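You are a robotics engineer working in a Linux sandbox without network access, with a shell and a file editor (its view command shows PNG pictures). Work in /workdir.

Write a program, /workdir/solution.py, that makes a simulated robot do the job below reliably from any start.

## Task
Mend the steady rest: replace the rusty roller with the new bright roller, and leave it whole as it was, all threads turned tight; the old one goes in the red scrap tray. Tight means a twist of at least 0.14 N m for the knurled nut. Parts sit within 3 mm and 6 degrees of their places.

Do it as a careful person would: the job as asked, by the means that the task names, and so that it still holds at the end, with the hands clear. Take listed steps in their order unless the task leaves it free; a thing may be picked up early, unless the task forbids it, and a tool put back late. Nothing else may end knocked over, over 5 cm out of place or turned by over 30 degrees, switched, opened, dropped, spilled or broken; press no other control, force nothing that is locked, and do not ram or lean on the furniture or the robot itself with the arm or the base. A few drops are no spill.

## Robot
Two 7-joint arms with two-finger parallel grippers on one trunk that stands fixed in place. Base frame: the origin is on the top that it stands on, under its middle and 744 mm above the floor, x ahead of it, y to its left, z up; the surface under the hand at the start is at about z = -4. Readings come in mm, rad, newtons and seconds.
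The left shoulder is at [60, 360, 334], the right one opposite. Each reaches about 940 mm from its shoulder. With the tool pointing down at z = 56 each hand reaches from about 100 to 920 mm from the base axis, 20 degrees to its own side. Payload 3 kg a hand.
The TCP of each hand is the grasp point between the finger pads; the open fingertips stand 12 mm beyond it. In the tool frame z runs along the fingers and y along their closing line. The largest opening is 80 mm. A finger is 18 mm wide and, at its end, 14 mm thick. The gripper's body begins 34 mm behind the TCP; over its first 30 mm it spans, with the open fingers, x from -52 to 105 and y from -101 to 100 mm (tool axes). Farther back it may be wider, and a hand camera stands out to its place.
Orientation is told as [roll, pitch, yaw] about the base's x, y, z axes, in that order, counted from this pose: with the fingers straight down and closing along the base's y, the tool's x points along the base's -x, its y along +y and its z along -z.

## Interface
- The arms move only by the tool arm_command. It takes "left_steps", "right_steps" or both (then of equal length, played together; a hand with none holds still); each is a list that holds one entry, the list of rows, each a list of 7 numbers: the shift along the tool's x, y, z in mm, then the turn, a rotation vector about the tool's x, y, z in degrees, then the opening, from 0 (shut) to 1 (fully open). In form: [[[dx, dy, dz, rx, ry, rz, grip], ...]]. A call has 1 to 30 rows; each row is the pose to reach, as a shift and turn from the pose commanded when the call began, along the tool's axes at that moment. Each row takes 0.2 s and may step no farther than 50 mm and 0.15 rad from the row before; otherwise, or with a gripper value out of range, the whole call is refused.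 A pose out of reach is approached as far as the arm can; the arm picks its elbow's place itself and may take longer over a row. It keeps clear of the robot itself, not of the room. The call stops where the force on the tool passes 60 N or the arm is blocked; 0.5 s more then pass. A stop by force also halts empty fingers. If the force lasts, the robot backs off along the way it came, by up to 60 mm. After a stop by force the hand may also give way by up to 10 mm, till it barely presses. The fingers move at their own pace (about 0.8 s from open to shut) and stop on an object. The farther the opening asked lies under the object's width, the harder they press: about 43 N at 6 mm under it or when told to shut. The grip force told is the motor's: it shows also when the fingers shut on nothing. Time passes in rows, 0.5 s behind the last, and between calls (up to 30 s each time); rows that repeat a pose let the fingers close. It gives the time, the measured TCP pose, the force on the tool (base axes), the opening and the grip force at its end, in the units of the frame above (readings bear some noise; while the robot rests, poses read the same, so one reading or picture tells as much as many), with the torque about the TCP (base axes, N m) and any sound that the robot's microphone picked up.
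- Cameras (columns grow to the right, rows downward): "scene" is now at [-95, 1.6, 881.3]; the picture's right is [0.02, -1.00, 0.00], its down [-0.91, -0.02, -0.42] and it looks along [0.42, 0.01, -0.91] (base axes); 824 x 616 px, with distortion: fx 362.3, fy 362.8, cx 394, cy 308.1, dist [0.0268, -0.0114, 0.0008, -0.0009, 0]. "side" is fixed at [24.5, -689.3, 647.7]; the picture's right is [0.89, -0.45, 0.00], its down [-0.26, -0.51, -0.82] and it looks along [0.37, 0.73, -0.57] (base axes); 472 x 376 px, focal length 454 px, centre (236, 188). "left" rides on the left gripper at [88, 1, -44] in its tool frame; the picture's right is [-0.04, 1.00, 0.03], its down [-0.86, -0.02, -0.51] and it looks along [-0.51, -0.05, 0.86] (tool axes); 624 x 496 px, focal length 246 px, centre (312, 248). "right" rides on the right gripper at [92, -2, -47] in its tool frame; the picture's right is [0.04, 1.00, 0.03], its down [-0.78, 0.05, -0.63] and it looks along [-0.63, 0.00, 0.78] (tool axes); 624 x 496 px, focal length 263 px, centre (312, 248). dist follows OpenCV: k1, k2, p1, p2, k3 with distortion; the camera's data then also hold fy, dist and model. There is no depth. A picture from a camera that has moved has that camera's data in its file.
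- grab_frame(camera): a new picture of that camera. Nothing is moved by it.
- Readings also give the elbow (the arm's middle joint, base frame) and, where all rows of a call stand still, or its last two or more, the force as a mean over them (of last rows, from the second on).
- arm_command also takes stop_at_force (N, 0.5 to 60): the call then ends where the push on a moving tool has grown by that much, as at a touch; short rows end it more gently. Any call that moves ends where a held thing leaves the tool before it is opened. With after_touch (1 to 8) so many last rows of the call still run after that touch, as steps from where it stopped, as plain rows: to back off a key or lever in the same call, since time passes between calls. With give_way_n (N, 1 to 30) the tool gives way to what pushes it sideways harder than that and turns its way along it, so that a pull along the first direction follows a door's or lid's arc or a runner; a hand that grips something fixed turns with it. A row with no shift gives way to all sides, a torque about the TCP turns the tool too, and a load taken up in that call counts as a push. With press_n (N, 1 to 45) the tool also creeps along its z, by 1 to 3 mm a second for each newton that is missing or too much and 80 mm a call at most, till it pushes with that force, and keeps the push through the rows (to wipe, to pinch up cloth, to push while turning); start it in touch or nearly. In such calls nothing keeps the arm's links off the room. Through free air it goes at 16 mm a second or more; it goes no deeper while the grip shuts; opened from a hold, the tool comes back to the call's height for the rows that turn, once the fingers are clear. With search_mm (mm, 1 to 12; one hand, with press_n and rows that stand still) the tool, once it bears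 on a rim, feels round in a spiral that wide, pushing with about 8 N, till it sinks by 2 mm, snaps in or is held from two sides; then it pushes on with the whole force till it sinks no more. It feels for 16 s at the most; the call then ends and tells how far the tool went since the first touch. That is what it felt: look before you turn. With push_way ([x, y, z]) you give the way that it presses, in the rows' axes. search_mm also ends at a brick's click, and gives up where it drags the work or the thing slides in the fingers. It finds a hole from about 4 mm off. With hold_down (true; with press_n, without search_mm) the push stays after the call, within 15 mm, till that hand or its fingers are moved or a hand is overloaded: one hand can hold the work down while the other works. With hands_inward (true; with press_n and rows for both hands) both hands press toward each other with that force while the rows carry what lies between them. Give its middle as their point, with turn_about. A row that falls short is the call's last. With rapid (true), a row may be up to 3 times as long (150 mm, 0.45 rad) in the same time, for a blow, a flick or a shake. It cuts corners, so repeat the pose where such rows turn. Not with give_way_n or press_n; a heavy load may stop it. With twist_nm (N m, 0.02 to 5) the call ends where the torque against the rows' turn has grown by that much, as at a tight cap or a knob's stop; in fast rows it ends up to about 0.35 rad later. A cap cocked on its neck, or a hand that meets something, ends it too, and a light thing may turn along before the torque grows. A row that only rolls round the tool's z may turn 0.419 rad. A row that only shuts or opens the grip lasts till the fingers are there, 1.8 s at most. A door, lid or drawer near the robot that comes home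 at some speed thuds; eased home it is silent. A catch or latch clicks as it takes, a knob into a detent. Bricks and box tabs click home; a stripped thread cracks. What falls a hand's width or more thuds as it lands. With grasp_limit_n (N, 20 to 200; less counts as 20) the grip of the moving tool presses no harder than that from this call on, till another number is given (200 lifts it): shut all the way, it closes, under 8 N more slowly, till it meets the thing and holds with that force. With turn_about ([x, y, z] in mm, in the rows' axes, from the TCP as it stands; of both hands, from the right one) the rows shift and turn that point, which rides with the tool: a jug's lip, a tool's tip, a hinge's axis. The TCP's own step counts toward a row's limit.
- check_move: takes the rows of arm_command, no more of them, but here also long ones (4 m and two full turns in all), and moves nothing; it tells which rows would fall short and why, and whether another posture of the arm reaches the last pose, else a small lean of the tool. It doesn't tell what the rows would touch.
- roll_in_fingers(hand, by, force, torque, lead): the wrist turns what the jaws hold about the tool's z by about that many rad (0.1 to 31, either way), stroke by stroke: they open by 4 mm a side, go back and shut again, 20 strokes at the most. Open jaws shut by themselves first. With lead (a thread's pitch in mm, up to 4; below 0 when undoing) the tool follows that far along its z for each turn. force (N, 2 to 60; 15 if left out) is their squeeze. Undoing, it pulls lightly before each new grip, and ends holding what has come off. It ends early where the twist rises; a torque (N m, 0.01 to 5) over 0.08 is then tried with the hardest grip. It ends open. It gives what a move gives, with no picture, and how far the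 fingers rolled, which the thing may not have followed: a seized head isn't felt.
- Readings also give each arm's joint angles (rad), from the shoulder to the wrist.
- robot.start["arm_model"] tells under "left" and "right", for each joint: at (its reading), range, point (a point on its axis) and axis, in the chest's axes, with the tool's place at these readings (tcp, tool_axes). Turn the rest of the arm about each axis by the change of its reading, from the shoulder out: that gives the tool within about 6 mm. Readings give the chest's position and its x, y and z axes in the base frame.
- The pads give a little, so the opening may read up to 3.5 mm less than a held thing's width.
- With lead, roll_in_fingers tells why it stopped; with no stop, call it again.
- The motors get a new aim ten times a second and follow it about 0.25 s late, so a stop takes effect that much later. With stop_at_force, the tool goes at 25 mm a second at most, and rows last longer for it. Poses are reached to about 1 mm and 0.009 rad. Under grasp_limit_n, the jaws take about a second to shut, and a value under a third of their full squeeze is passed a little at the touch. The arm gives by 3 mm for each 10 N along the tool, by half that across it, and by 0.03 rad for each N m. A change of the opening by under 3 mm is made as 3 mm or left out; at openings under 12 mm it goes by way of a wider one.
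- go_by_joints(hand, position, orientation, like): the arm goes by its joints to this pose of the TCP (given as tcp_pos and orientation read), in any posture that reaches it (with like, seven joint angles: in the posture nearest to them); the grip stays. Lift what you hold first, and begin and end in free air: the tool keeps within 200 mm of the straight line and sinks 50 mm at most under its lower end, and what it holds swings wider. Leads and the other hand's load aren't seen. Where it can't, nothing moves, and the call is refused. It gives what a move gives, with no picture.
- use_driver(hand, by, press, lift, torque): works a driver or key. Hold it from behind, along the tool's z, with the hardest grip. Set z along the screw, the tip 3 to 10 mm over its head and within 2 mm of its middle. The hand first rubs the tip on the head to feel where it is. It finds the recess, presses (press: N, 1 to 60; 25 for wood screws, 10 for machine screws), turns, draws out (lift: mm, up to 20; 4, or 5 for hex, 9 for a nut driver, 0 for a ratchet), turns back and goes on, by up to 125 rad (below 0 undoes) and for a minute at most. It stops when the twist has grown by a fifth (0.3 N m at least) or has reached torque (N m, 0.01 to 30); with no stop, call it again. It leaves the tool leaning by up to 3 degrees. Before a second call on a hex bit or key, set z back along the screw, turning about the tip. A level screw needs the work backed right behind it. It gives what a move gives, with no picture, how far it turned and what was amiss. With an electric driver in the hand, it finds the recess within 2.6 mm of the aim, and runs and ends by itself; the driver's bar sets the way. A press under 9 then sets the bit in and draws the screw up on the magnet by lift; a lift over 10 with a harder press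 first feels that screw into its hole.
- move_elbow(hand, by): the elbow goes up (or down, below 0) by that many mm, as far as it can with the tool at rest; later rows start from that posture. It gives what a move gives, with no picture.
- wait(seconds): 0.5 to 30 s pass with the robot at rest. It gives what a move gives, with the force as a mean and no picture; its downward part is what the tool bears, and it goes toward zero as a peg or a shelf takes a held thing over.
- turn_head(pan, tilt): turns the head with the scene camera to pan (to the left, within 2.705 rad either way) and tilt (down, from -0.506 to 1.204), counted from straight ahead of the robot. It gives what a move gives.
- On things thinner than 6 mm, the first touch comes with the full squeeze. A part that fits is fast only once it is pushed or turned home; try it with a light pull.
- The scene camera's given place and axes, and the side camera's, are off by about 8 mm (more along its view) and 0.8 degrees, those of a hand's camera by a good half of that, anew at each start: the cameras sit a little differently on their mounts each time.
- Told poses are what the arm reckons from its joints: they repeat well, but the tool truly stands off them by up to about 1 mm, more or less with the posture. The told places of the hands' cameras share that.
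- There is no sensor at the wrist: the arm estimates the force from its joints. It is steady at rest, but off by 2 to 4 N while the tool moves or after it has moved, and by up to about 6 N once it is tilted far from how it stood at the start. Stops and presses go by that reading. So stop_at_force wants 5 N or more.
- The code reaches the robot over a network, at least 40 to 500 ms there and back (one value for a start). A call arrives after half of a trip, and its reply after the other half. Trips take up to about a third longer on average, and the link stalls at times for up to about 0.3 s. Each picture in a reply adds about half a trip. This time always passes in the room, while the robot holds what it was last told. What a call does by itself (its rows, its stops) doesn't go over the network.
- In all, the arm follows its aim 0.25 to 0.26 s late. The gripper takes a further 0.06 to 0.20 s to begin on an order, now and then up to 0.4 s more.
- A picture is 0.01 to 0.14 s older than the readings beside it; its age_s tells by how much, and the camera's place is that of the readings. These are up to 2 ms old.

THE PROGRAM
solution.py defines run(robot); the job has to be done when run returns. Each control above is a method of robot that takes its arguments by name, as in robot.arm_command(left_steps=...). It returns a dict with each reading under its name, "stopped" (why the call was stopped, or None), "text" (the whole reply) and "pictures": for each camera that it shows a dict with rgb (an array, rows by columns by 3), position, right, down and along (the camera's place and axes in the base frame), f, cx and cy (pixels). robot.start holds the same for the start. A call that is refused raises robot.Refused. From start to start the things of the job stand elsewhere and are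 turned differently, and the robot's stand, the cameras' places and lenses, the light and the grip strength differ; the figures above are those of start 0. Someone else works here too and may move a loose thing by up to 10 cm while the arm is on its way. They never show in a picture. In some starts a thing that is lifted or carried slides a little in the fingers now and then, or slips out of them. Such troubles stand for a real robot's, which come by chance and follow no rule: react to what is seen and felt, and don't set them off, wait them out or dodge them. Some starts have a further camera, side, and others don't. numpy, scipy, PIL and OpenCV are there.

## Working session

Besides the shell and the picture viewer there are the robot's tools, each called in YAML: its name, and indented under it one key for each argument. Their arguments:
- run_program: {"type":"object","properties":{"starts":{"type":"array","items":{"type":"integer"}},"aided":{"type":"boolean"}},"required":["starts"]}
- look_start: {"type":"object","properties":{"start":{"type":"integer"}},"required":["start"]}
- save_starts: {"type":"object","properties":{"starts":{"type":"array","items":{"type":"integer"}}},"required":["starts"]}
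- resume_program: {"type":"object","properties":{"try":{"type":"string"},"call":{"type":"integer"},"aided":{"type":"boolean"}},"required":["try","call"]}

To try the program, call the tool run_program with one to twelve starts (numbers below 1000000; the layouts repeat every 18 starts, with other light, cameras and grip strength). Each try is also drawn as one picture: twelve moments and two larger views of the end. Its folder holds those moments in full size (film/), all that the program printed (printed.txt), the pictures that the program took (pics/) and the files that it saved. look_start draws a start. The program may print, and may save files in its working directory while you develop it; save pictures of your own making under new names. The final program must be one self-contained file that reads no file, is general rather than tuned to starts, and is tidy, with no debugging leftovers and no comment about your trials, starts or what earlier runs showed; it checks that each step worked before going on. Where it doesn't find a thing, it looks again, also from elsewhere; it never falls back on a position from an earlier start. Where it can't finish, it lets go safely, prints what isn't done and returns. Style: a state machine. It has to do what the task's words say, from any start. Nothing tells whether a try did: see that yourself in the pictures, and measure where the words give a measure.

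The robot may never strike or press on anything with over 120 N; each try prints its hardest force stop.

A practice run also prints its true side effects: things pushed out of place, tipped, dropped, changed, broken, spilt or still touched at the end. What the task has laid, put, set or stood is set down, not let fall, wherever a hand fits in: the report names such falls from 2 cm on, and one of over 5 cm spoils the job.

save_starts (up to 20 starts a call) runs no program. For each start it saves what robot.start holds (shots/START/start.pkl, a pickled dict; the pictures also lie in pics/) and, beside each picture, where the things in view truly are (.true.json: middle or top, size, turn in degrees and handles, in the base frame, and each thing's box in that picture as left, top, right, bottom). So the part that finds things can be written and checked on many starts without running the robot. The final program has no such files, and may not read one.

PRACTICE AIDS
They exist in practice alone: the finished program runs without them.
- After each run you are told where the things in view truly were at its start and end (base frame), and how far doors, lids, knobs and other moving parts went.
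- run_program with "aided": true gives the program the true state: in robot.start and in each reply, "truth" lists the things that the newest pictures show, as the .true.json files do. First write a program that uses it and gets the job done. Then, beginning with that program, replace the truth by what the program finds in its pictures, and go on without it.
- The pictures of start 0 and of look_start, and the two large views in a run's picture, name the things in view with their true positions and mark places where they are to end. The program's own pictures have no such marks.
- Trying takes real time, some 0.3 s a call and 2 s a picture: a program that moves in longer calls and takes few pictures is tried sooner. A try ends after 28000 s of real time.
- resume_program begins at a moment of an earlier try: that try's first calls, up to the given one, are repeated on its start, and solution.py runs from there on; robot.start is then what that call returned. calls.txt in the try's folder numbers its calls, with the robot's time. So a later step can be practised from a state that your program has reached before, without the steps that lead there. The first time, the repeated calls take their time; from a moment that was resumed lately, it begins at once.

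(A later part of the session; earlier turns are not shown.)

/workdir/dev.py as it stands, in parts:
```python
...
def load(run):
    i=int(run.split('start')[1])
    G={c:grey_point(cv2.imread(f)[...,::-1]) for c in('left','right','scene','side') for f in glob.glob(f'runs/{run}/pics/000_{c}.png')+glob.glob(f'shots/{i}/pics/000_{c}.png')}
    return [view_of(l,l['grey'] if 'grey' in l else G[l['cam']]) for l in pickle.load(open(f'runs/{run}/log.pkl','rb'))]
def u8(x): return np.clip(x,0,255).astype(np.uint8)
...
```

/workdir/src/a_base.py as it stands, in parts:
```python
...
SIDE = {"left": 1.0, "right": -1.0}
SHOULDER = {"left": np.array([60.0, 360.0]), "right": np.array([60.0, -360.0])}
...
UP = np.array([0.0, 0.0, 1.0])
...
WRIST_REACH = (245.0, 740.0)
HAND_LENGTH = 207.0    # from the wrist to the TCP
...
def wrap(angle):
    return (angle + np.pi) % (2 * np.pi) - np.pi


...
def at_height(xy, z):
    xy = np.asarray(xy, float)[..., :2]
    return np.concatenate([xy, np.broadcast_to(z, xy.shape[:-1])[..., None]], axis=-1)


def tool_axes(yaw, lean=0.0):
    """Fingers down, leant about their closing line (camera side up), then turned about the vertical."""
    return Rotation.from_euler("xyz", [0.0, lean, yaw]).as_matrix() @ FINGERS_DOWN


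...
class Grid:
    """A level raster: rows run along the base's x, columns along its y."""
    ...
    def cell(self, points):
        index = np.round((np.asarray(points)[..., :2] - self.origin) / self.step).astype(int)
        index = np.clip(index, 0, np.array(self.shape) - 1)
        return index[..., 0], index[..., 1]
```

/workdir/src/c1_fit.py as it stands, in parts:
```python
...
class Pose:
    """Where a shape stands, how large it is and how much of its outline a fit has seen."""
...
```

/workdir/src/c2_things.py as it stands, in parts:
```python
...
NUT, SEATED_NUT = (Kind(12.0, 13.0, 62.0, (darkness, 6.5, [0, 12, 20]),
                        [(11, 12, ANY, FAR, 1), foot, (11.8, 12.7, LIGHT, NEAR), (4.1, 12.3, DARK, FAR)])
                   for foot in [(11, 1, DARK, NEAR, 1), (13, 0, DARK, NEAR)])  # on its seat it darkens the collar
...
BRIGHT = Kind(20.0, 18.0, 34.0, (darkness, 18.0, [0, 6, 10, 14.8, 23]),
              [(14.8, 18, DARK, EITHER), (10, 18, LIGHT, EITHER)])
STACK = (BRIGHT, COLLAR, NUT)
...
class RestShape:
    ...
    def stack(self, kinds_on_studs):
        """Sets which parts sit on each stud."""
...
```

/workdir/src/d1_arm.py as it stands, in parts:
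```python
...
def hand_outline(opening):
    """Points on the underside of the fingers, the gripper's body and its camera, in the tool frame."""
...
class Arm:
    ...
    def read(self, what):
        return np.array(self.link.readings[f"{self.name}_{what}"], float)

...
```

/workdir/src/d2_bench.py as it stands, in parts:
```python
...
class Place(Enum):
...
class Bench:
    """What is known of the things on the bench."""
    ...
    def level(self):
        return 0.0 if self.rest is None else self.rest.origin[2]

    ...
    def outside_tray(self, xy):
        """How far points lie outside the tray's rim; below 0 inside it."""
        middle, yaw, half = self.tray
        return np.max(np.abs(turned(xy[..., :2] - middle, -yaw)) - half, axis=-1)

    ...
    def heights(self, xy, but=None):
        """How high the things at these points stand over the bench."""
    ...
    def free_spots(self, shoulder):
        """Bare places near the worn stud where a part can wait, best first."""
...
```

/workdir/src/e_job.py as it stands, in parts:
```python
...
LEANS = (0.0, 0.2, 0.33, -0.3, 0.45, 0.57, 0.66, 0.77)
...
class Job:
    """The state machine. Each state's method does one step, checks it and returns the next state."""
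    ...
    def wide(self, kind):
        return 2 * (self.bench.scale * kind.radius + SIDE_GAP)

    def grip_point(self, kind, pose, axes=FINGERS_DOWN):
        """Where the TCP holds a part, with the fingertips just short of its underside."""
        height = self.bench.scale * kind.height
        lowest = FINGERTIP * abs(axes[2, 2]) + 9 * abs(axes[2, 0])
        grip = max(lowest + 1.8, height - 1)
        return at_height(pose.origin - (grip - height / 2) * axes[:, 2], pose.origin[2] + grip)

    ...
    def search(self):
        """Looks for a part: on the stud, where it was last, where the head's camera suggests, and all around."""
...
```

```bash
cd /workdir && sed -n 331,640p src/e_job.py; cat dj.py; cat dev.py; cat src/z_dev.py; ls runs/029_start64
```

```text
            self.lift_off_stud()
            raise Trouble(f"the {self.arm.name} arm has pushed against the stud")

    def roll(self, way):
        """Spins the nut stroke by stroke for as long as it runs free. Returns why that stopped, if it did."""
        reply = self.link.call("roll_in_fingers", hand=self.arm.name, by=31 * way, force=30, torque=SNUG,
                               lead=float(way * PITCH * self.bench.scale))
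        self.arm.asked_opening = self.arm.opening
        self.leave_if_jammed(reply)
        return reply["stopped"] or ""

    def rest_has_turned(self, yaw):
        self.track_rest(self.look())
        return abs(wrap(self.bench.rest.yaw - yaw)) > 0.06

    def break_loose(self, push):
        """Undoes the first, stiff part of the nut's turn. Returns whether the steady rest turned along instead."""
        self.grip_nut(self.bench.worn)
        rows = [[0, 0, 0, 0, 0, -CLOCKWISE * max(angle, 0)] for angle in range(-5, 16)]
        self.leave_if_jammed(self.arm.send(rows, **({"press_n": push} if push else {})))
        return self.rest_has_turned(self.bench.rest.yaw)

    def try_twist(self, push):
        """Twists the nut on by a few degrees and lets go. Returns the twist that fell off then."""
        arm, place = self.arm, self.arm.position
        options = {"press_n": push, "hold_down": True} if push else {}
        arm.grip()
        if push:
            arm.send([np.zeros(6)] * 6, **options)
        slack = arm.twist
        for _ in range(3):
            if arm.twist - slack < TIGHT + TWIST_DOUBT and self.fingers_fit(NUT):
                arm.send([[0, 0, 0, 0, 0, 1.2 * CLOCKWISE]] * 3, **options)
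        loaded = arm.twist
        arm.jaws(self.wide(NUT))
        twist = loaded - arm.twist
        arm.settle(at_height(arm.position, place[2]), arm.axes)
        return twist

    def bears_twist(self):
        """Twists the nut on, never back, until the readings show it tight; False if it runs free.

        Where the pads slip or the steady rest turns along before one reading is beyond doubt, several decide.
        """
        twists, yaw = [], self.bench.rest.yaw
        for push in (0,) * 8 + (8, 0, 0, 16, 0, 0, 0):
            twists.append(self.try_twist(push))
            enough = [np.mean(twists[-n:]) >= TIGHT + TWIST_DOUBT / n for n in range(1, len(twists) + 1)]
            if enough[0] or any(enough) and (len(twists) >= 7 or self.rest_has_turned(yaw)):
                return True
            if len(twists) >= 4 and max(twists[-3:]) < SNUG / 2:
                break
        return False

    # ------------------------------------------------------------ states

    def survey(self):
        """Finds the steady rest, the tray and the leaflet with the head's camera."""
        bench = self.bench
        for view in self.overviews():
            rest, tray = spot_rest(view, bench.shape, bench.level), spot_tray(view, bench.level)
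            leaflet = None if rest is None else spot_leaflet(view, bench.level, rest)
            if tray is not None and leaflet is not None:
                bench.rest, bench.tray, bench.leaflet = rest, tray, leaflet
                self.overview = view
                return State.MEASURE
        raise Trouble("the steady rest, the tray or the leaflet is not to be seen")

    def measure(self):
        """Measures the steady rest from close by, finds its rusty roller and corrects the head's camera."""
        bench, view = self.bench, self.overview
        rust = rust_on_studs(self.calibrate_hand(), bench.rest)
        if rust.max() < 2 * np.median(rust) + 0.08:
            raise Trouble("no roller looks rusty")
        error = bench.rest.origin - (spot_rest(view, bench.shape, bench.level) or bench.rest).origin
        self.mounts["scene"] = np.concatenate([error @ view.told_axes, np.zeros(3)])
        view.remount(self.mounts["scene"])
        bench.tray, bench.leaflet = spot_tray(view, bench.level) or bench.tray, bench.leaflet + error[:2]
        bench.clutter = spot_clutter(view, bench.grid, bench.level)
        bench.worn = int(rust.argmax())
        bench.shape.stack([() if stud == bench.worn else STACK for stud in range(3)])
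        self.loose_nuts = [(bench.worn + i) % 3 for i in range(3)]
        return State.CHOOSE

    def choose(self):
        """Picks the next step from where the parts are."""
        bench = self.bench
        if self.arm.load:
            if bench.old.place is not Place.TRAY:
                return State.SCRAP if self.part is bench.old else State.LAY_ASIDE
            return State.FIT
        lost = [part for part in bench.parts if part.place is Place.LOST]
        waiting = [part for part in bench.parts if part.place is not part.goal]
        if lost:
            self.part = lost[0]
            return State.SEARCH
        if bench.old in bench.stacked():
            self.part = bench.stacked()[-1]
            return State.UNSCREW if self.part is bench.nut else State.PICK_UP
        if waiting:
            self.part = waiting[0]
            return State.PICK_UP
        self.part = bench.nut
        return State.TIGHTEN if self.loose_nuts else State.FINISH

    def places_to_search(self):
        bench, part = self.bench, self.part
        views = itertools.islice(self.overviews(), 2)
        if part.pose is None:
            views = itertools.chain([self.overview], views)
        else:
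            yield part.pose.origin
        for view in views:
            tray = spot_tray(view, bench.level)
            if part is bench.old and tray is not None:
                bench.tray = tray
                yield tray[0]
            guesses = spot_parts(view, part.kind, bench.scale, bench.level, count=30)
            yield from [guess.origin for guess in guesses if bench.in_the_open(view, part, guess)][:3]
        yield from bench.rest.origin[:2] + 230 * AROUND

    def search(self):
        """Looks for a part: on the stud, where it was last, where the head's camera suggests, and all around."""
        bench, part = self.bench, self.part
        self.arm.jaws(max(self.arm.opening, self.wide(part.kind)))
        if part.pose is not None and distance(part.pose.origin, bench.on_stud(0).origin) < 40:
            self.hover_over_stud(part.kind)
            view = self.look()
            self.track_rest(view)
            pose = self.see_on_stud(view, part.kind)
            if pose is not None:
                seated = part is bench.nut or pose.origin[2] < bench.on_stud(part.kind.seat).origin[2] + 2
                part.pose, part.place = pose, Place.STUD if seated else Place.CAUGHT
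                return State.CHOOSE
        for place in self.places_to_search():
            try:
                pose = self.see_loose(self.look_down_on(place), place, 160)
            except OutOfReach:
                continue
            if pose is not None:
                scrapped = part is bench.old and bench.outside_tray(pose.origin) < -15
                part.pose, part.place = pose, Place.TRAY if scrapped else Place.LOOSE
                return State.CHOOSE
        self.setbacks += MOST_SETBACKS // 2
        raise Trouble(f"the {part.name} is not to be found")

    def unscrew(self):
        """Breaks the nut loose, spins it off its thread and lifts it off the stud."""
        push = 8  # keeps the steady rest from turning on the bench, but takes from the fingers' hold
        for _ in range(10):
            self.grip_nut(self.bench.worn)
            reason = self.roll(-CLOCKWISE)
            if "twist" in reason:
                push = min(push + 12, 40) if self.break_loose(push) else 0
            elif "come off" in reason:
                self.arm.jaws(0)
                self.begin_hold(Pose(self.arm.position - 15 * UP))
                if self.lift_off_stud():
                    return State.CHOOSE
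                self.let_go(Place.STUD)
        raise Trouble("the nut does not come off")

    def pick_up(self):
        """Takes the part off the stud or up from where it lies, looking at it again on the way down."""
        bench, part = self.bench, self.part
        if part.place is Place.LOOSE:
            arms = self.arms_for_stud() if part.goal is Place.STUD else self.arms
            axes = self.hover(self.grip_point(part.kind, part.pose) + 2 * UP, self.wide(part.kind), 60, LEANS, arms)
        else:
            axes = self.hover_over_stud(part.kind)
        self.arm.jaws(self.wide(part.kind))
        view = self.look()
        if part.place is Place.LOOSE:
            pose = self.see_loose(view, part.pose.origin, 20) or self.see_loose(view, part.pose.origin, 130)
            if pose is not None and distance(pose.origin, part.pose.origin) > 8:
                part.pose = pose
                raise Trouble(f"the {part.name} has moved")
        else:
            self.track_rest(view)
            part.pose = bench.on_stud(part.kind.seat)
            pose = self.see_on_stud(view, part.kind)
        if pose is not None and self.lower(self.grip_point(part.kind, pose, axes), axes) < 2.5:
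            pose = fit_near(self.look(), part.kind, pose, [2, 2])
            if pose.support > 0.5:
                self.arm.settle(self.grip_point(part.kind, pose, axes), axes)
                self.arm.grip()
                was = part.place
                self.begin_hold(pose)
                if self.lift(pose.origin[2] - bench.level + 45) if was is Place.LOOSE else self.lift_off_stud():
                    return State.CHOOSE
                self.let_go(was)
        part.place = Place.LOST
        raise Trouble(f"the {part.name} could not be taken")

    def lay_aside(self):
        """Sets the held part down, level, on a bare place."""
        bench, part = self.bench, self.part
        self.look()
        lean = float(np.clip(np.arcsin(self.hold.axes[0, 2]), min(LEANS) - 0.05, max(LEANS)))
        for spot in bench.free_spots(SHOULDER[self.arm.name]):
            floor = at_height(spot, bench.level)
            try:
                axes = self.hover(floor + 18 * UP, self.wide(part.kind), 50, [lean if abs(lean) > 0.05 else 0.0])
            except OutOfReach:
                continue
            bench.clutter |= np.linalg.norm(bench.grid.xy - spot, axis=-1) < 20
            self.set_down(floor, axes)
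            return State.CHOOSE
        raise Trouble(f"there is no place for the {part.name}")

    def hover_over_tray(self):
        """Looks at the tray and hovers over its middle, or else over another place in it. Returns that place."""
        bench = self.bench
        expected = bench.tray[0]
        bench.tray = (spot_tray(self.look_down_on(expected), bench.level, expected, 220)
                      or self.spot("tray", lambda view: spot_tray(view, bench.level)))
        middle = bench.tray[0]
        if distance(middle, expected) > 25:
            raise Trouble("the tray has moved")
        shoulder = min(SHOULDER.values(), key=lambda axis: distance(axis, middle))
        line = middle + np.arange(0.0, 50.0, 2.0)[:, None] * heading(bearing(middle - shoulder))
        farthest = line[max(np.sum(bench.outside_tray(line) < -31) - 1, 0)]
        for lean, spot in itertools.product(LEANS, (middle, farthest)):
            floor = at_height(spot, bench.level + TRAY_FLOOR)
            with suppress(OutOfReach):
                return floor, self.hover(floor + (17 + 16 * abs(lean)) * UP, self.arm.opening + 8, 45, [lean])
        raise OutOfReach("the hand does not get into the tray")

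    def scrap(self):
        """Sets the rusty roller down in the tray."""
        try:
            floor, axes = self.hover_over_tray()
        except OutOfReach:
            self.arms.sort(key=lambda arm: arm is self.arm)
            self.setbacks += 3
            return State.LAY_ASIDE
        view, points = self.look(), floor + at_height(20 * AROUND[None], 0.0)
        if np.any(view.shows(points) & (tints(view.colours(view.project(points)))[0] < 0.25)):
            raise Trouble("the tray is not under the hand")
        self.set_down(floor, axes)
        self.part.place = Place.LOST
        return State.CHOOSE

    def fit(self):
        """Puts the held part over the stud and down to its seat, or starts the nut on its thread."""
        arm, bench, part = self.arm, self.bench, self.part
        if self.hold.tilt > 0.1:
            return State.LAY_ASIDE
        if self.elbow_room(arm) < CRAMPED and not part.passed_on:
            part.passed_on = True
            return State.LAY_ASIDE
        axes = self.hover_over_stud(part.kind)
        self.track_rest(self.look())
        if self.hold.support < SEEN or self.hold.tilt > 0.1:
            self.setbacks += 1
            return State.LAY_ASIDE
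        depth = THREAD_START if part is bench.nut else part.kind.seat
        aim = bench.on_stud(depth).origin - axes @ self.hold.origin
        short = self.lower(aim - 5 * UP, axes, 6.0, clear=bench.scale * (STUD_TOP - depth) + 9) - 5
        for feeling in ({}, {"search_mm": 3}, {"search_mm": 3}):
            if short > 2.0:
                arm.send([np.zeros(6)] * 15, press_n=12, **feeling)
                short = arm.position[2] - aim[2]
        if part is bench.nut and self.starts_thread():
            arm.load, part.place = None, Place.STUD
            self.roll(CLOCKWISE)
        elif (part is bench.nut or short > 2.0) and self.lift_off_stud():
            raise Trouble(f"the {part.name} does not go onto the stud")
        else:
            self.let_go(Place.LOST)
        return State.CHOOSE

    def tighten(self):
        """Runs the next nut down until it is on its seat and bears the full twist."""
        stud = self.loose_nuts[0]
        for attempt in range(6):
            if attempt:
                self.roll(CLOCKWISE)
            if self.grip_nut(stud) < 2.5 and self.bears_twist():
                self.loose_nuts.remove(stud)
                self.lift_off_stud()
                return State.CHOOSE
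        self.arm.jaws(self.wide(NUT))
        self.setbacks += 3
        raise Trouble("a nut does not turn tight")

    def finish(self):
        """Lets go, takes the hands clear and tells what is not done."""
        steps = [self.lay_aside] if self.arm.load else []
        for step in steps + [lambda arm=arm: self.park(arm) for arm in self.arms]:
            try:
                step()
            except (Trouble, self.link.robot.Refused) as trouble:
                print(f"FINISH: {trouble}")
                self.arm.load = None
        open_points = [f"the {part.name} is {part.place.value}" for part in self.bench.parts
                       if part.place is not part.goal]
        if self.loose_nuts:
            open_points.append(f"{len(self.loose_nuts)} of the nuts are not known to be tight")
        print("Not done: " + "; ".join(open_points) if open_points else "The steady rest is mended.")
        return State.DONE


def run(robot):
    Job(robot).run()
from dev import *
exec(compile(open('src/e_job.py').read(),'src/e_job.py','exec'))
def job_for(v,name):
    j=Job.__new__(Job); j.bench=b=Bench(); b.rest=rest_of(v); b.tray=v.log['tray']; b.leaflet=v.log['leaflet']; b.worn=0
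    b.shape.stack([(),STACK,STACK]); j.part=[p for p in b.parts if p.name[:3]==name[:3]][0]; j.part.place=Place.LOST
    return j
def loc(j,p):
    if p is None: return 'None'
    l=(p.origin-j.bench.rest.origin)@j.bench.rest.axes/j.bench.scale
    return 'r%.0f a%.0f z%.0f s%.2f t%.0f'%(np.hypot(*l[:2]),np.degrees(bearing(l)),l[2],p.support,np.degrees(p.tilt))
import pickle,glob,numpy as np,cv2,time
from mont import mont
for f in sorted(glob.glob('src/[a-d]*.py')): exec(compile(open(f).read(),f,'exec'))
from tr import truth
HANDS=("left","right")
def th(T,n): return [t for t in T if t['name']==n and 'centre' in t]
def start(i): return pickle.load(open(f'shots/{i}/start.pkl','rb'))
def alltruth(i):
    import os
    T=[]
    for k in map(int,os.listdir('shots')):
        if k%18==i%18:
            for t in truth(k):
                if 'centre' in t and not any(u['name']==t['name'] and distance(u['centre'],t['centre'])<5 for u in T): T.append(t)
    return T
def true_rest(i):
    T=alltruth(i); st=th(T,'steady rest')[0]
    c=np.mean([t['centre'] for t in th(T,'thrust collar')],0)
    return np.array([c[0],c[1],st['foot_top_z'][0],np.radians(st['yaw']+90),st['size'][1]/251.])
def view_of(l,grey,mount=None):
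    c=l['cam']; st=l['st']; tool=None
    if c in HANDS: tool=(np.array(st[c+'_tcp_pos']),Rotation.from_euler('xyz',st[c+'_orientation']).as_matrix()@FINGERS_DOWN,st[c+'_opening'])
    if 'png' in l['pic']: l['pic']['rgb']=cv2.imdecode(l['pic']['png'],1)
    v=View(l['pic'],grey,tool,l.get('mount')); v.log=l; v.cam=c; v.truth=l.get('truth'); v.tag=l['tag']; return v
def load(run):
    i=int(run.split('start')[1])
    G={c:grey_point(cv2.imread(f)[...,::-1]) for c in('left','right','scene','side') for f in glob.glob(f'runs/{run}/pics/000_{c}.png')+glob.glob(f'shots/{i}/pics/000_{c}.png')}
    return [view_of(l,l['grey'] if 'grey' in l else G[l['cam']]) for l in pickle.load(open(f'runs/{run}/log.pkl','rb'))]
def u8(x): return np.clip(x,0,255).astype(np.uint8)
def overlay(v,kind,pose,size=70,zoom=3,extra=()):
    c=v.project(pose.place([[0,0,kind.height/2]]))[0]
    M=np.array([[zoom,0,-(c[0]-size)*zoom+zoom/2-.5],[0,zoom,-(c[1]-size)*zoom+zoom/2-.5]])
    im=cv2.warpAffine(u8(255*(v.rgb/255)**0.7),M,(2*size*zoom,2*size*zoom),flags=cv2.INTER_CUBIC)
    for ps,col in [(pose,(255,0,0))]+[(e,(0,120,255)) for e in extra]:
        for r,z in[(kind.radius,0),(kind.radius,kind.height),(6,kind.height)]:
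            for p in v.project(ps.place(at_height(r*heading(np.linspace(0,6.283,30)),z))):
                q=M@[*p,1]; cv2.circle(im,(int(round(q[0])),int(round(q[1]))),1,col,-1)
    return im
def draw_matches(v,shape,pose,reach=3,zoom=2):
    im=cv2.resize(u8(255*(v.rgb/255)**0.7),None,fx=zoom,fy=zoom,interpolation=cv2.INTER_CUBIC)
    e=shape.edges; pts=pose.place(e[:,:3]); rays=v.position-pts; facing=np.sum((e[:,3:6]@pose.axes.T)*rays,1)/np.linalg.norm(rays,axis=1)
    used=((e[:,9]==0)|(e[:,9]*facing>.04))&v.shows(pts)&shape.in_sight(e[:,:3],(v.position-pose.origin)@pose.axes/pose.scale)
    for p in v.project(pts[used]): cv2.circle(im,tuple(np.round((p+.5)*zoom-.5).astype(int).tolist()),1,(255,0,0),-1)
    m=Matches(v,shape,pose,reach)
    if len(m.points):
        er=m.errors(pose)
        for p,x,n in zip(v.project(pose.place(m.points)),er,m.normals):
            if abs(x)>=1.3: cv2.line(im,tuple(np.round((p+.5)*zoom-.5).astype(int).tolist()),tuple(np.round((p-x*n+.5)*zoom-.5).astype(int).tolist()),(255,255,0))
            cv2.circle(im,tuple(np.round((p+.5)*zoom-.5).astype(int).tolist()),1,(0,255,0) if abs(x)<1.3 else (255,255,0),-1)
    return im
def rest_of(v): r=v.log['rest']; return Pose.level(r[0],r[1],r[2])

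def crop(v,kind,p,zoom=5,w=500,h=500):
    im=draw_matches(v,kind,p,zoom=zoom); im=cv2.copyMakeBorder(im,h,h,w,w,0); x,y=(v.project(p.place([0,0,kind.height/2]))*zoom).astype(int); return im[y+h//2:y+h//2+h,x+w//2:x+w//2+w]


# ---- dev logging
import pickle, traceback, sys, time as _time
_LOG=[]; _F=[None]
def _w(*a):
    _F[0].write(' '.join(str(np.round(x,2).tolist()) if isinstance(x,(np.ndarray,float)) else str(x) for x in a)+'\n'); _F[0].flush()
def _ps(p): return 'None' if p is None else f'{np.round(p.origin,1).tolist()} sup{p.support:.2f} tilt{np.degrees(p.tilt):.1f}'
_call=Link.call
def _logged(self,control,**kw):
    self.n=getattr(self,'n',0)+1
    o=_call(self,control,**kw); job=_F[1]
    if control=='grab_frame':
        c=kw['camera']; p=dict(o['pictures'][c]); p['png']=cv2.imencode('.png',p.pop('rgb'))[1]
        b=job.bench
        _LOG.append(dict(tag=sys._getframe(3).f_code.co_name,cam=c,pic=p,st={k:v for k,v in self.readings.items() if k not in('pictures','truth','text')},truth=o.get('truth'),mount=job.mounts.get(c),grey=job.greys[c],
            rest=None if b.rest is None else (b.rest.origin,b.rest.yaw,b.rest.scale),part=job.part and job.part.name,tray=b.tray,leaflet=b.leaflet))
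        _w(f'  #{self.n} pic',len(_LOG)-1,c)
    elif control=='check_move':
        if 'would fall short' in o['text']: _w(f'  #{self.n} check short',list(kw)[0])
    elif control!='turn_head':
        h=kw.get('hand') or ('left' if 'left_steps' in kw else 'right' if 'right_steps' in kw else job.arm.name)
        ex=[l[:150] for l in o['text'].split('\n') if not l.startswith(('left','right','chest','head','time_s'))]
        _w(f'  #{self.n}',sys._getframe(2).f_code.co_name,h[0],'t%.0f'%o['time_s'],o[h+'_tcp_pos'],o[h+'_orientation'],'F',o[h+'_force'],'Tz',o[h+'_wrist_torque'][2],'op',o[h+'_opening'],{k:round(v,2) for k,v in kw.items() if isinstance(v,(int,float))},ex or '')
    return o
Link.call=_logged
def _trace(name,fmt):
    f=getattr(Job,name)
    def g(self,*a,**k):
        if fmt is None: _w('==',name.upper(),self.part and self.part.name,'real %.0f'%(_time.time()-_F[2]))
        try: r=f(self,*a,**k)
        except Trouble as e:
            if fmt is None: _w('!! ',type(e).__name__,e)
            raise
        if fmt: _w('   >',name,fmt(self,r))
        return r
    setattr(Job,name,g)
for _s in State:
    if _s.name not in('DONE','CHOOSE'): _trace(_s.name.lower(),None)
_trace('calibrate_hand',lambda j,r:f'{_ps(j.bench.rest)} s{j.bench.scale:.3f} mount{np.round(j.mounts[j.arm.name],3).tolist()} rust{np.round(rust_on_studs(r,j.bench.rest),2)}')
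_trace('track_rest',lambda j,r:f'{_ps(j.bench.rest)} yaw{np.degrees(j.bench.rest.yaw):.1f} stud{np.round(j.bench.on_stud(0).origin,1).tolist()}')
_trace('see_loose',lambda j,r:_ps(r)); _trace('see_on_stud',lambda j,r:_ps(r)); _trace('see_hold',lambda j,r:_ps(j.hold))
_trace('break_loose',lambda j,r:r); _trace('try_twist',lambda j,r:f'{r:.2f}'); _trace('grip_nut',lambda j,r:f'{r:.2f}'); _trace('bears_twist',lambda j,r:r); _trace('lower',lambda j,r:f'{r:.1f}')
_trace('starts_thread',lambda j,r:r)
_after=Job.after_setback; _T=[]
def _abort(self,t):
    _T.append(str(t)[:30])
    if _T.count(_T[-1])>=(7 if isinstance(t,Slipped) else 3): raise RuntimeError('DEV ABORT')
    return _after(self,t)
Job.after_setback=_abort
def run(robot):
    _F[0]=open('trace.txt','w'); job=Job(robot); _F.append(job); _F.append(_time.time())
    try: job.run()
    except Exception: print(traceback.format_exc()[-(60 if "DEV ABORT" in traceback.format_exc() else 700):])
    finally: pickle.dump(_LOG,open('log.pkl','wb'))
calls.txt
film
film.png
log.pkl
pics
printed.txt
solution.py
trace.txt
```

```bash
cd /workdir && tail -25 runs/029_start64/trace.txt | cut -c1-220; cat > t64.py <<'E'
from dj import *
V=load('029_start64'); v=V[-1]
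print(v.log['leaflet'], v.log['rest'], v.log['tray'])
s=[x for x in V if x.cam=='scene'][0]
a=cv2.cvtColor(u8(s.log['pic']['rgb']),cv2.COLOR_RGB2BGR); b=cv2.cvtColor(u8(v.log['pic']['rgb']),cv2.COLOR_RGB2BGR)
b=cv2.copyMakeBorder(b,0,a.shape[0]-b.shape[0],0,0,0) if a.shape[0]>b.shape[0] else b[:a.shape[0]]
cv2.imwrite('my/m.png',np.hstack([a,b]))
E
python3 t64.py; ls runs/029_start64/film
```

```text
== SEARCH collar real 786
  #196 jaws r t517 [387.1, -17.1, 68.6] [0.0, -0.007, 0.803] F [2.0, 0.2, 0.9] Tz 0.07 op 41.9 {'grasp_limit_n': 200} 
  #198 travel r t520 [386.0, -15.6, 107.0] [0.0, 0.006, 0.813] F [2.3, 0.8, -3.5] Tz 0.05 op 41.9 {} 
  #199 travel r t521 [386.9, -16.8, 111.0] [0.0, -0.009, 0.813] F [0.1, 2.4, -1.0] Tz -0.09 op 41.9 {} 
  #200 pic 32 right
   > track_rest [358.2, 20.8, -0.8] sup0.89 tilt0.0 yaw7.4 stud[387.0, -16.9, -0.8]
   > see_on_stud [387.1, -17.1, 52.1] sup0.89 tilt0.0
== PICK_UP nut real 789
  #202 travel r t525 [475.3, -147.7, 74.9] [-0.003, 0.005, 0.469] F [2.4, 4.1, 0.9] Tz 0.0 op 41.9 {} 
  #203 jaws r t527 [475.4, -147.8, 74.8] [-0.004, 0.005, 0.471] F [2.4, 4.1, 0.9] Tz 0.0 op 38.0 {'grasp_limit_n': 200} 
  #204 pic 33 right
   > see_loose None
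   > see_loose None
!!  Trouble the nut could not be taken
== SEARCH nut real 794
  #205 jaws r t528 [475.4, -147.8, 74.8] [-0.004, 0.005, 0.471] F [2.5, 4.0, 1.0] Tz 0.0 op 38.0 {'grasp_limit_n': 200} 
  #207 travel r t531 [475.9, -148.4, 139.0] [0.003, 0.297, 0.473] F [2.2, 1.9, -2.3] Tz -0.02 op 38.0 {} 
  #208 pic 34 right
   > see_loose [519.7, -65.4, -0.8] sup0.90 tilt0.0
== PICK_UP nut real 797
!!  OutOfReach no hand gets to [520. -65.  15.]
== PICK_UP nut real 797
!!  OutOfReach no hand gets to [520. -65.  15.]
== PICK_UP nut real 797
!!  OutOfReach no hand gets to [520. -65.  15.]
[[ 543.26553186 -104.26263192]
 [ 554.80956607  336.58624839]] (array([358.1759254 ,  20.81299124,  -0.82456364]), np.float64(0.12872908613031936), np.float64(1.0099546641343597)) (array([ 337.98196411, -256.47344971]), np.float64(0.1586552586489214), array([58.17594528, 73.97499847]))
00_0s.png
01_21s.png
02_38s.png
03_58s.png
04_85s.png
05_103s.png
06_127s.png
07_291s.png
08_352s.png
09_414s.png
10_461s.png
11_532s.png
```

View /workdir/my/m.png

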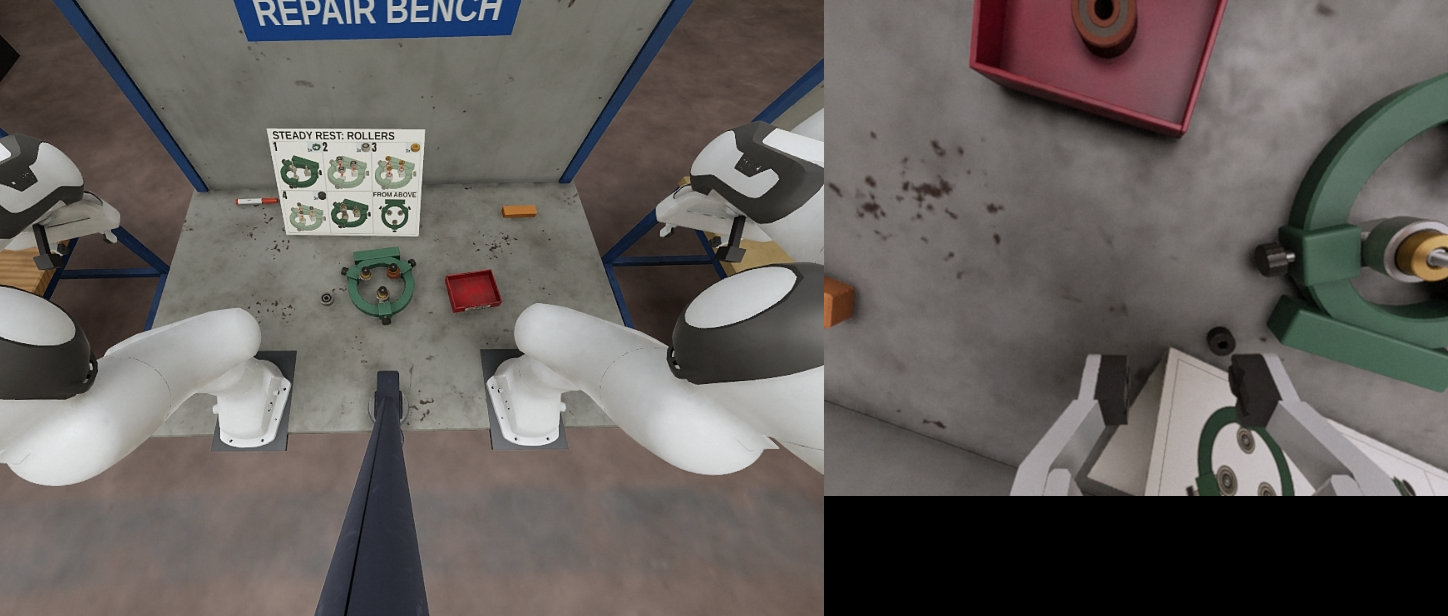

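```bash
cd /workdir; cp -r src src_bak3; ls runs | sed 's/_start.*//' | sort | uniq -c | tail -12; sed -n 1,60p src/c2_things.py; nproc
```

```text
      1 018
      6 019
      1 020
      1 021
      1 022
      6 023
      6 024
     12 025
      5 026
      4 027
      5 028
     12 029
# ---------------------------------------------------------------- the things of the job, at scale 1

RING = (72.8, 100.0, 24.5)          # inner radius, outer radius, top
HOUSING = (69.2, 106.0, 18.6, 37.3)  # boxes along a spoke: from, to, half width, top
FOOT = (88.0, 122.1, 71.9, 29.8)
KNOB = (106.0, 135.0, 13.0, 37.0)
QUILL = (34.0, 70.0, 13.0, 34.0)
SPOKES = np.radians([-60.0, 60.0, 180.0])
STUD_CIRCLE, STUD_RADIUS, STUD_TOP = 47.0, 6.0, 73.0
THREAD_START, PITCH = 70.0, 1.25


class Kind:
    """A kind of ring-shaped part. Its origin is the middle of its underside; seat is its height on the stud.

    look tells what stands out from above, at which height, and the radii at which that begins and ends in turn.
    """

    def __init__(self, radius, height, seat, look, circles):
        self.radius, self.height, self.seat = radius, height, seat
        self.feature, self.feature_height, self.rings = look
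        self.edges = np.vstack([circle_edge(*circle) for circle in circles])

    @staticmethod
    def in_sight(points, eye):
        return np.full(len(points), eye[2] > 0)


NUT, SEATED_NUT = (Kind(12.0, 13.0, 62.0, (darkness, 6.5, [0, 12, 20]),
                        [(11, 12, ANY, FAR, 1), foot, (11.8, 12.7, LIGHT, NEAR), (4.1, 12.3, DARK, FAR)])
                   for foot in [(11, 1, DARK, NEAR, 1), (13, 0, DARK, NEAR)])  # on its seat it darkens the collar
COLLAR = Kind(14.0, 10.0, 52.0, (brass_share, 5.0, [0, 0, 5, 14, 22]),
              [(13, 9, BRASS, FAR, 1), (13, 1, BRASS, NEAR, 1)])
RUSTY = Kind(20.0, 18.0, 34.0, (redness, 18.0, [6, 10, 14.8, 20]),
             [(19, 17, ANY, FAR, 1), (19, 1, ANY, NEAR, 1), (14.8, 18, -RUST, EITHER), (10, 18, RUST, EITHER)])
BRIGHT = Kind(20.0, 18.0, 34.0, (darkness, 18.0, [0, 6, 10, 14.8, 23]),
              [(14.8, 18, DARK, EITHER), (10, 18, LIGHT, EITHER)])
STACK = (BRIGHT, COLLAR, NUT)


def inside_box(xy, box, angle):
    u, v = np.moveaxis(turned(xy, -angle), -1, 0)
    return (u >= box[0]) & (u <= box[1]) & (np.abs(v) <= box[2])


class RestShape:
    """The steady rest: a green ring with a foot and three housings, each with a stud and its stack."""

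    def __init__(self):
        self.grid = Grid((0, 0), 140, 1.0)
        xy = self.grid.xy
        radius = np.linalg.norm(xy, axis=-1)
        self.frame = RING[2] * ((radius >= RING[0]) & (radius <= RING[1]))
        edges = [circle_edge(RING[1] - 1, RING[2] - 1, GREEN, FAR, 1.0),
                 circle_edge(RING[0] + 1, RING[2] - 1, GREEN, FAR, 1.0, hollow=True)]
        for box, angle in [(FOOT, 0.0)] + [(HOUSING, angle) for angle in SPOKES]:
            self.frame = np.maximum(self.frame, box[3] * inside_box(xy, box, angle))
            edges.append(box_edge(box, angle, GREEN, FAR, 2.0))
        self.green = self.frame > 0
        for angle in SPOKES:
2
```

```bash
cd /workdir && cat > lay.py <<'E'
import pickle,glob,re,numpy as np
L={}
for r in sorted(glob.glob('runs/02[3459]_start*'))+sorted(glob.glob('runs/01[79]_start*')):
    k=int(r.split('start')[1])%18
    if k in L: continue
    try: log=pickle.load(open(r+'/log.pkl','rb'))
    except Exception: continue
    t=open(r+'/trace.txt').read()
    m=re.search(r'see_loose \[([-\d.]+), ([-\d.]+)',t)
    if not m or len(log)<9: continue
    l=log[8]; L[k]=dict(rest=l['rest'],tray=l['tray'],leaflet=l['leaflet'],new=np.array([float(m[1]),float(m[2])]),run=r)
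pickle.dump(L,open('lay.pkl','wb'))
for k in sorted(L): print(k,L[k]['run'],np.round(L[k]['rest'][0]),np.round(np.degrees(L[k]['rest'][1])),np.round(L[k]['leaflet']).tolist(),np.round(L[k]['tray'][0]),L[k]['new'])
E
python3 lay.py; grep -h -B3 -A6 "has moved\|could not be taken" runs/02[3459]_*/trace.txt | grep "see_loose \[\|!!" | head -60
```

```text
0 runs/025_start36 [328.  44.  -4.] 3.0 [[530.0, -17.0], [530.0, 415.0]] [ 257. -223.] [481.  302.3]
1 runs/025_start37 [356.  57.  -3.] -11.0 [[523.0, -116.0], [571.0, 338.0]] [ 317. -234.] [323.1 262.6]
2 runs/024_start20 [257.   2.  -6.] 2.0 [[487.0, -224.0], [443.0, 200.0]] [ 212. -315.] [163.5 143. ]
3 runs/025_start39 [279.  44.  -5.] 4.0 [[452.0, -207.0], [440.0, 234.0]] [ 239. -252.] [203.5 204. ]
4 runs/025_start40 [298.  33.  -6.] 0.0 [[460.0, -173.0], [449.0, 259.0]] [ 271. -284.] [245.8 220.8]
5 runs/025_start41 [333.  60.  -5.] 4.0 [[500.0, -206.0], [524.0, 247.0]] [ 284. -191.] [307.5 333.5]
6 runs/023_start6 [285.  96.  -5.] -0.0 [[472.0, -190.0], [451.0, 212.0]] [ 254. -185.] [239.5 341.1]
7 runs/024_start25 [270.  -6.  -4.] 5.0 [[481.0, -226.0], [388.0, 159.0]] [ 246. -255.] [216.2 287.5]
8 runs/024_start26 [343. -53.  -1.] 9.0 [[500.0, -272.0], [500.0, 130.0]] [ 282. -325.] [242.1 253.7]
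9 runs/025_start45 [330.  35.  -4.] -2.0 [[469.0, -203.0], [501.0, 207.0]] [ 266. -247.] [325.2 327.1]
10 runs/023_start10 [359.  21.  -1.] 8.0 [[546.0, -104.0], [558.0, 346.0]] [ 337. -256.] [315.5 185.5]
11 runs/023_start29 [235.  81.  -3.] 8.0 [[414.0, -62.0], [436.0, 355.0]] [ 193. -193.] [310.1 258.8]
12 runs/025_start48 [342. 101.  -9.] -9.0 [[494.0, -219.0], [506.0, 231.0]] [ 311. -195.] [224.8 316.2]
13 runs/023_start13 [346.  43.  -1.] -7.0 [[498.0, -150.0], [556.0, 293.0]] [ 268. -248.] [318.6 341.9]
14 runs/024_start32 [368.  51.  -9.] 2.0 [[619.0, -257.0], [513.0, 137.0]] [ 340. -276.] [203.1 220.5]
15 runs/023_start15 [316.  58.  -9.] 4.0 [[500.0, -49.0], [453.0, 398.0]] [ 303. -200.] [ 52.5 206.9]
16 runs/025_start52 [283.  17.  -5.] 5.0 [[430.0, -66.0], [452.0, 356.0]] [ 243. -250.] [191.3 209.9]
17 runs/023_start35 [261. 146.  -3.] -14.0 [[465.0, -108.0], [408.0, 320.0]] [ 235. -108.] [309.4 419. ]
   > see_loose [178.2, 285.6, -5.3] sup1.00 tilt0.0
!!  Trouble the new roller has moved
   > see_loose [371.7, -196.3, -2.9] sup1.00 tilt0.0
!!  Trouble the new roller could not be taken
   > see_loose [405.9, -240.2, -2.9] sup1.00 tilt0.0
   > see_loose [456.2, -163.4, -10.4] sup1.00 tilt0.0
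!!  Trouble the collar has moved
   > see_loose [456.6, -163.4, -10.4] sup0.94 tilt0.0
   > see_loose [445.0, -190.1, -5.0] sup0.90 tilt0.0
!!  Trouble the nut has moved
   > see_loose [445.0, -190.1, -5.0] sup0.91 tilt0.0
!!  Trouble the nut could not be taken
   > see_loose [519.7, -65.4, -0.8] sup0.90 tilt0.0
```

```bash
cd /workdir && cat > reach.py <<'E'
from dj import *
import sys
L=pickle.load(open('lay.pkl','rb'))
def bench_of(k):
    l=L[k]; b=Bench(); b.rest=Pose.level(*l['rest']); b.tray=l['tray']; b.leaflet=l['leaflet']; b.worn=0
    b.shape.stack([(),STACK,STACK]); return b
def rmap(b,kind,leans=LEANS,step=15,tw=(-90,166),up=2):
    j=Job.__new__(Job); j.bench=b
    G=Grid((400,0),(500,800),2.0); H=b.heights(G.xy); Hd=ndimage.maximum_filter(H,3)
    P=Grid((360,0),(320,560),8.0); xy=P.xy.reshape(-1,2)
    free=(2*ndimage.distance_transform_edt((H==0)&(b.outside_tray(G.xy)>0)&(np.linalg.norm(G.xy-b.rest.origin[:2],axis=-1)>100)))[G.cell(xy)]>kind.radius+3
    ok=np.zeros(len(xy),bool); out=hand_outline(j.wide(kind)); out=out[np.linalg.norm(out[:,:2],axis=1)>18]
    for lean in leans:
        for yaw in np.radians(np.arange(0,360,step)+3):
            axes=tool_axes(yaw,lean); idx=np.where(free&~ok)[0]
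            off=j.grip_point(kind,Pose(np.zeros(3)))+up*UP
            T=at_height(xy[idx],0.0)+off
            can=np.zeros(len(idx),bool)
            for n in SIDE:
                d=T[:,:2]-SHOULDER[n]; twist=np.degrees(wrap((np.arctan2(d[:,1],d[:,0])-yaw)*SIDE[n]-0.7)+0.7)
                away=np.linalg.norm(d-HAND_LENGTH*axes[:2,2],axis=1)
                can|=(twist>=tw[0])&(twist<=tw[1])&(away>WRIST_REACH[0])&(away<WRIST_REACH[1])
            pts=T[:,None]+(out@axes.T)[None]
            ok[idx]=can&np.all(pts[...,2]>Hd[G.cell(pts)],axis=1)
    for a in SHOULDER.values(): ok&=np.linalg.norm(xy-a,axis=1)>148; free&=np.linalg.norm(xy-a,axis=1)>125
    return P,free.reshape(P.shape),ok.reshape(P.shape)
def risk(P,free,ok,c):
    d=np.linalg.norm(P.xy-c,axis=-1); m=(d<100)&(d>30)&free; w=1/d[m]
    return np.sum(w*~ok[m])/w.sum()
def spots(b):
    s=[]
    for p in (b.nut,b.collar):
        c=b.free_spots(SHOULDER['right'])[0]; s.append(c); p.place=Place.LOOSE; p.pose=Pose(at_height(c,b.level))
    for p in (b.nut,b.collar): p.place=Place.STUD
    return s
if __name__=='__main__':
    ims=[];R=[]
    for k in sorted(L):
        b=bench_of(k); P,free,ok=rmap(b,NUT); P,f2,ok2=rmap(b,BRIGHT); s=spots(b)
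        r=[risk(P,free,ok,s[0]),risk(P,free,ok,s[1]),risk(P,f2,ok2,L[k]['new'])]; R.append(r)
        print(k,np.round(s).tolist(),np.round(r,2))
        im=np.where(free[...,None],np.where(ok[...,None],(255,255,255),(0,0,255)),(90,90,90)).astype(np.uint8)
        im=cv2.resize(im,None,fx=2,fy=2,interpolation=0)
        for c,col in((s[0],(255,0,0)),(s[1],(0,160,200)),(L[k]['new'],(0,160,0))):
            i,jj=P.cell(c); cv2.circle(im,(int(2*jj),int(2*i)),25,col,1); cv2.circle(im,(int(2*jj),int(2*i)),2,col,-1)
        ims.append(cv2.copyMakeBorder(np.ascontiguousarray(im[::-1,::-1]),2,2,2,2,0))
    print(np.mean(R,0))
    ims+=[0*ims[0]]*2
    cv2.imwrite('my/m.png',np.vstack([np.hstack(ims[i:i+5]) for i in range(0,20,5)]))
E
time python3 reach.py
```

```text
0 [[444.0, -136.0], [520.0, -100.0]] [0.03 0.09 0.  ]
1 [[444.0, -120.0], [460.0, -200.0]] [0.06 0.01 0.  ]
2 [[372.0, -176.0], [364.0, -260.0]] [0.03 0.   0.01]
3 [[372.0, -140.0], [376.0, -232.0]] [0.07 0.01 0.08]
4 [[380.0, -156.0], [400.0, -236.0]] [0.06 0.02 0.02]
5 [[428.0, -132.0], [424.0, -216.0]] [0.08 0.01 0.  ]
6 [[384.0, -88.0], [384.0, -172.0]] [0.08 0.   0.15]
7 [[388.0, -176.0], [380.0, -260.0]] [0.08 0.   0.18]
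8 [[424.0, -232.0], [428.0, -312.0]] [0.04 0.01 0.07]
9 [[396.0, -164.0], [400.0, -248.0]] [0.1  0.03 0.  ]
10 [[476.0, -148.0], [548.0, -188.0]] [0.06 0.16 0.  ]
11 [[340.0, -100.0], [408.0, -144.0]] [0.04 0.07 0.01]
12 [[424.0, -84.0], [228.0, -56.0]] [0.09 0.   0.18]
13 [[420.0, -156.0], [400.0, -236.0]] [0.08 0.   0.  ]
14 [[476.0, -128.0], [468.0, -212.0]] [0.05 0.   0.1 ]
15 [[428.0, -108.0], [504.0, -136.0]] [0.06 0.12 0.16]
16 [[404.0, -156.0], [368.0, -228.0]] [0.09 0.   0.09]
17 [[360.0, -40.0], [364.0, -124.0]] [0.07 0.   0.  ]
[0.06497064 0.03023123 0.05872262]
real	0m44.500s
user	0m43.833s
sys	0m0.537s
```

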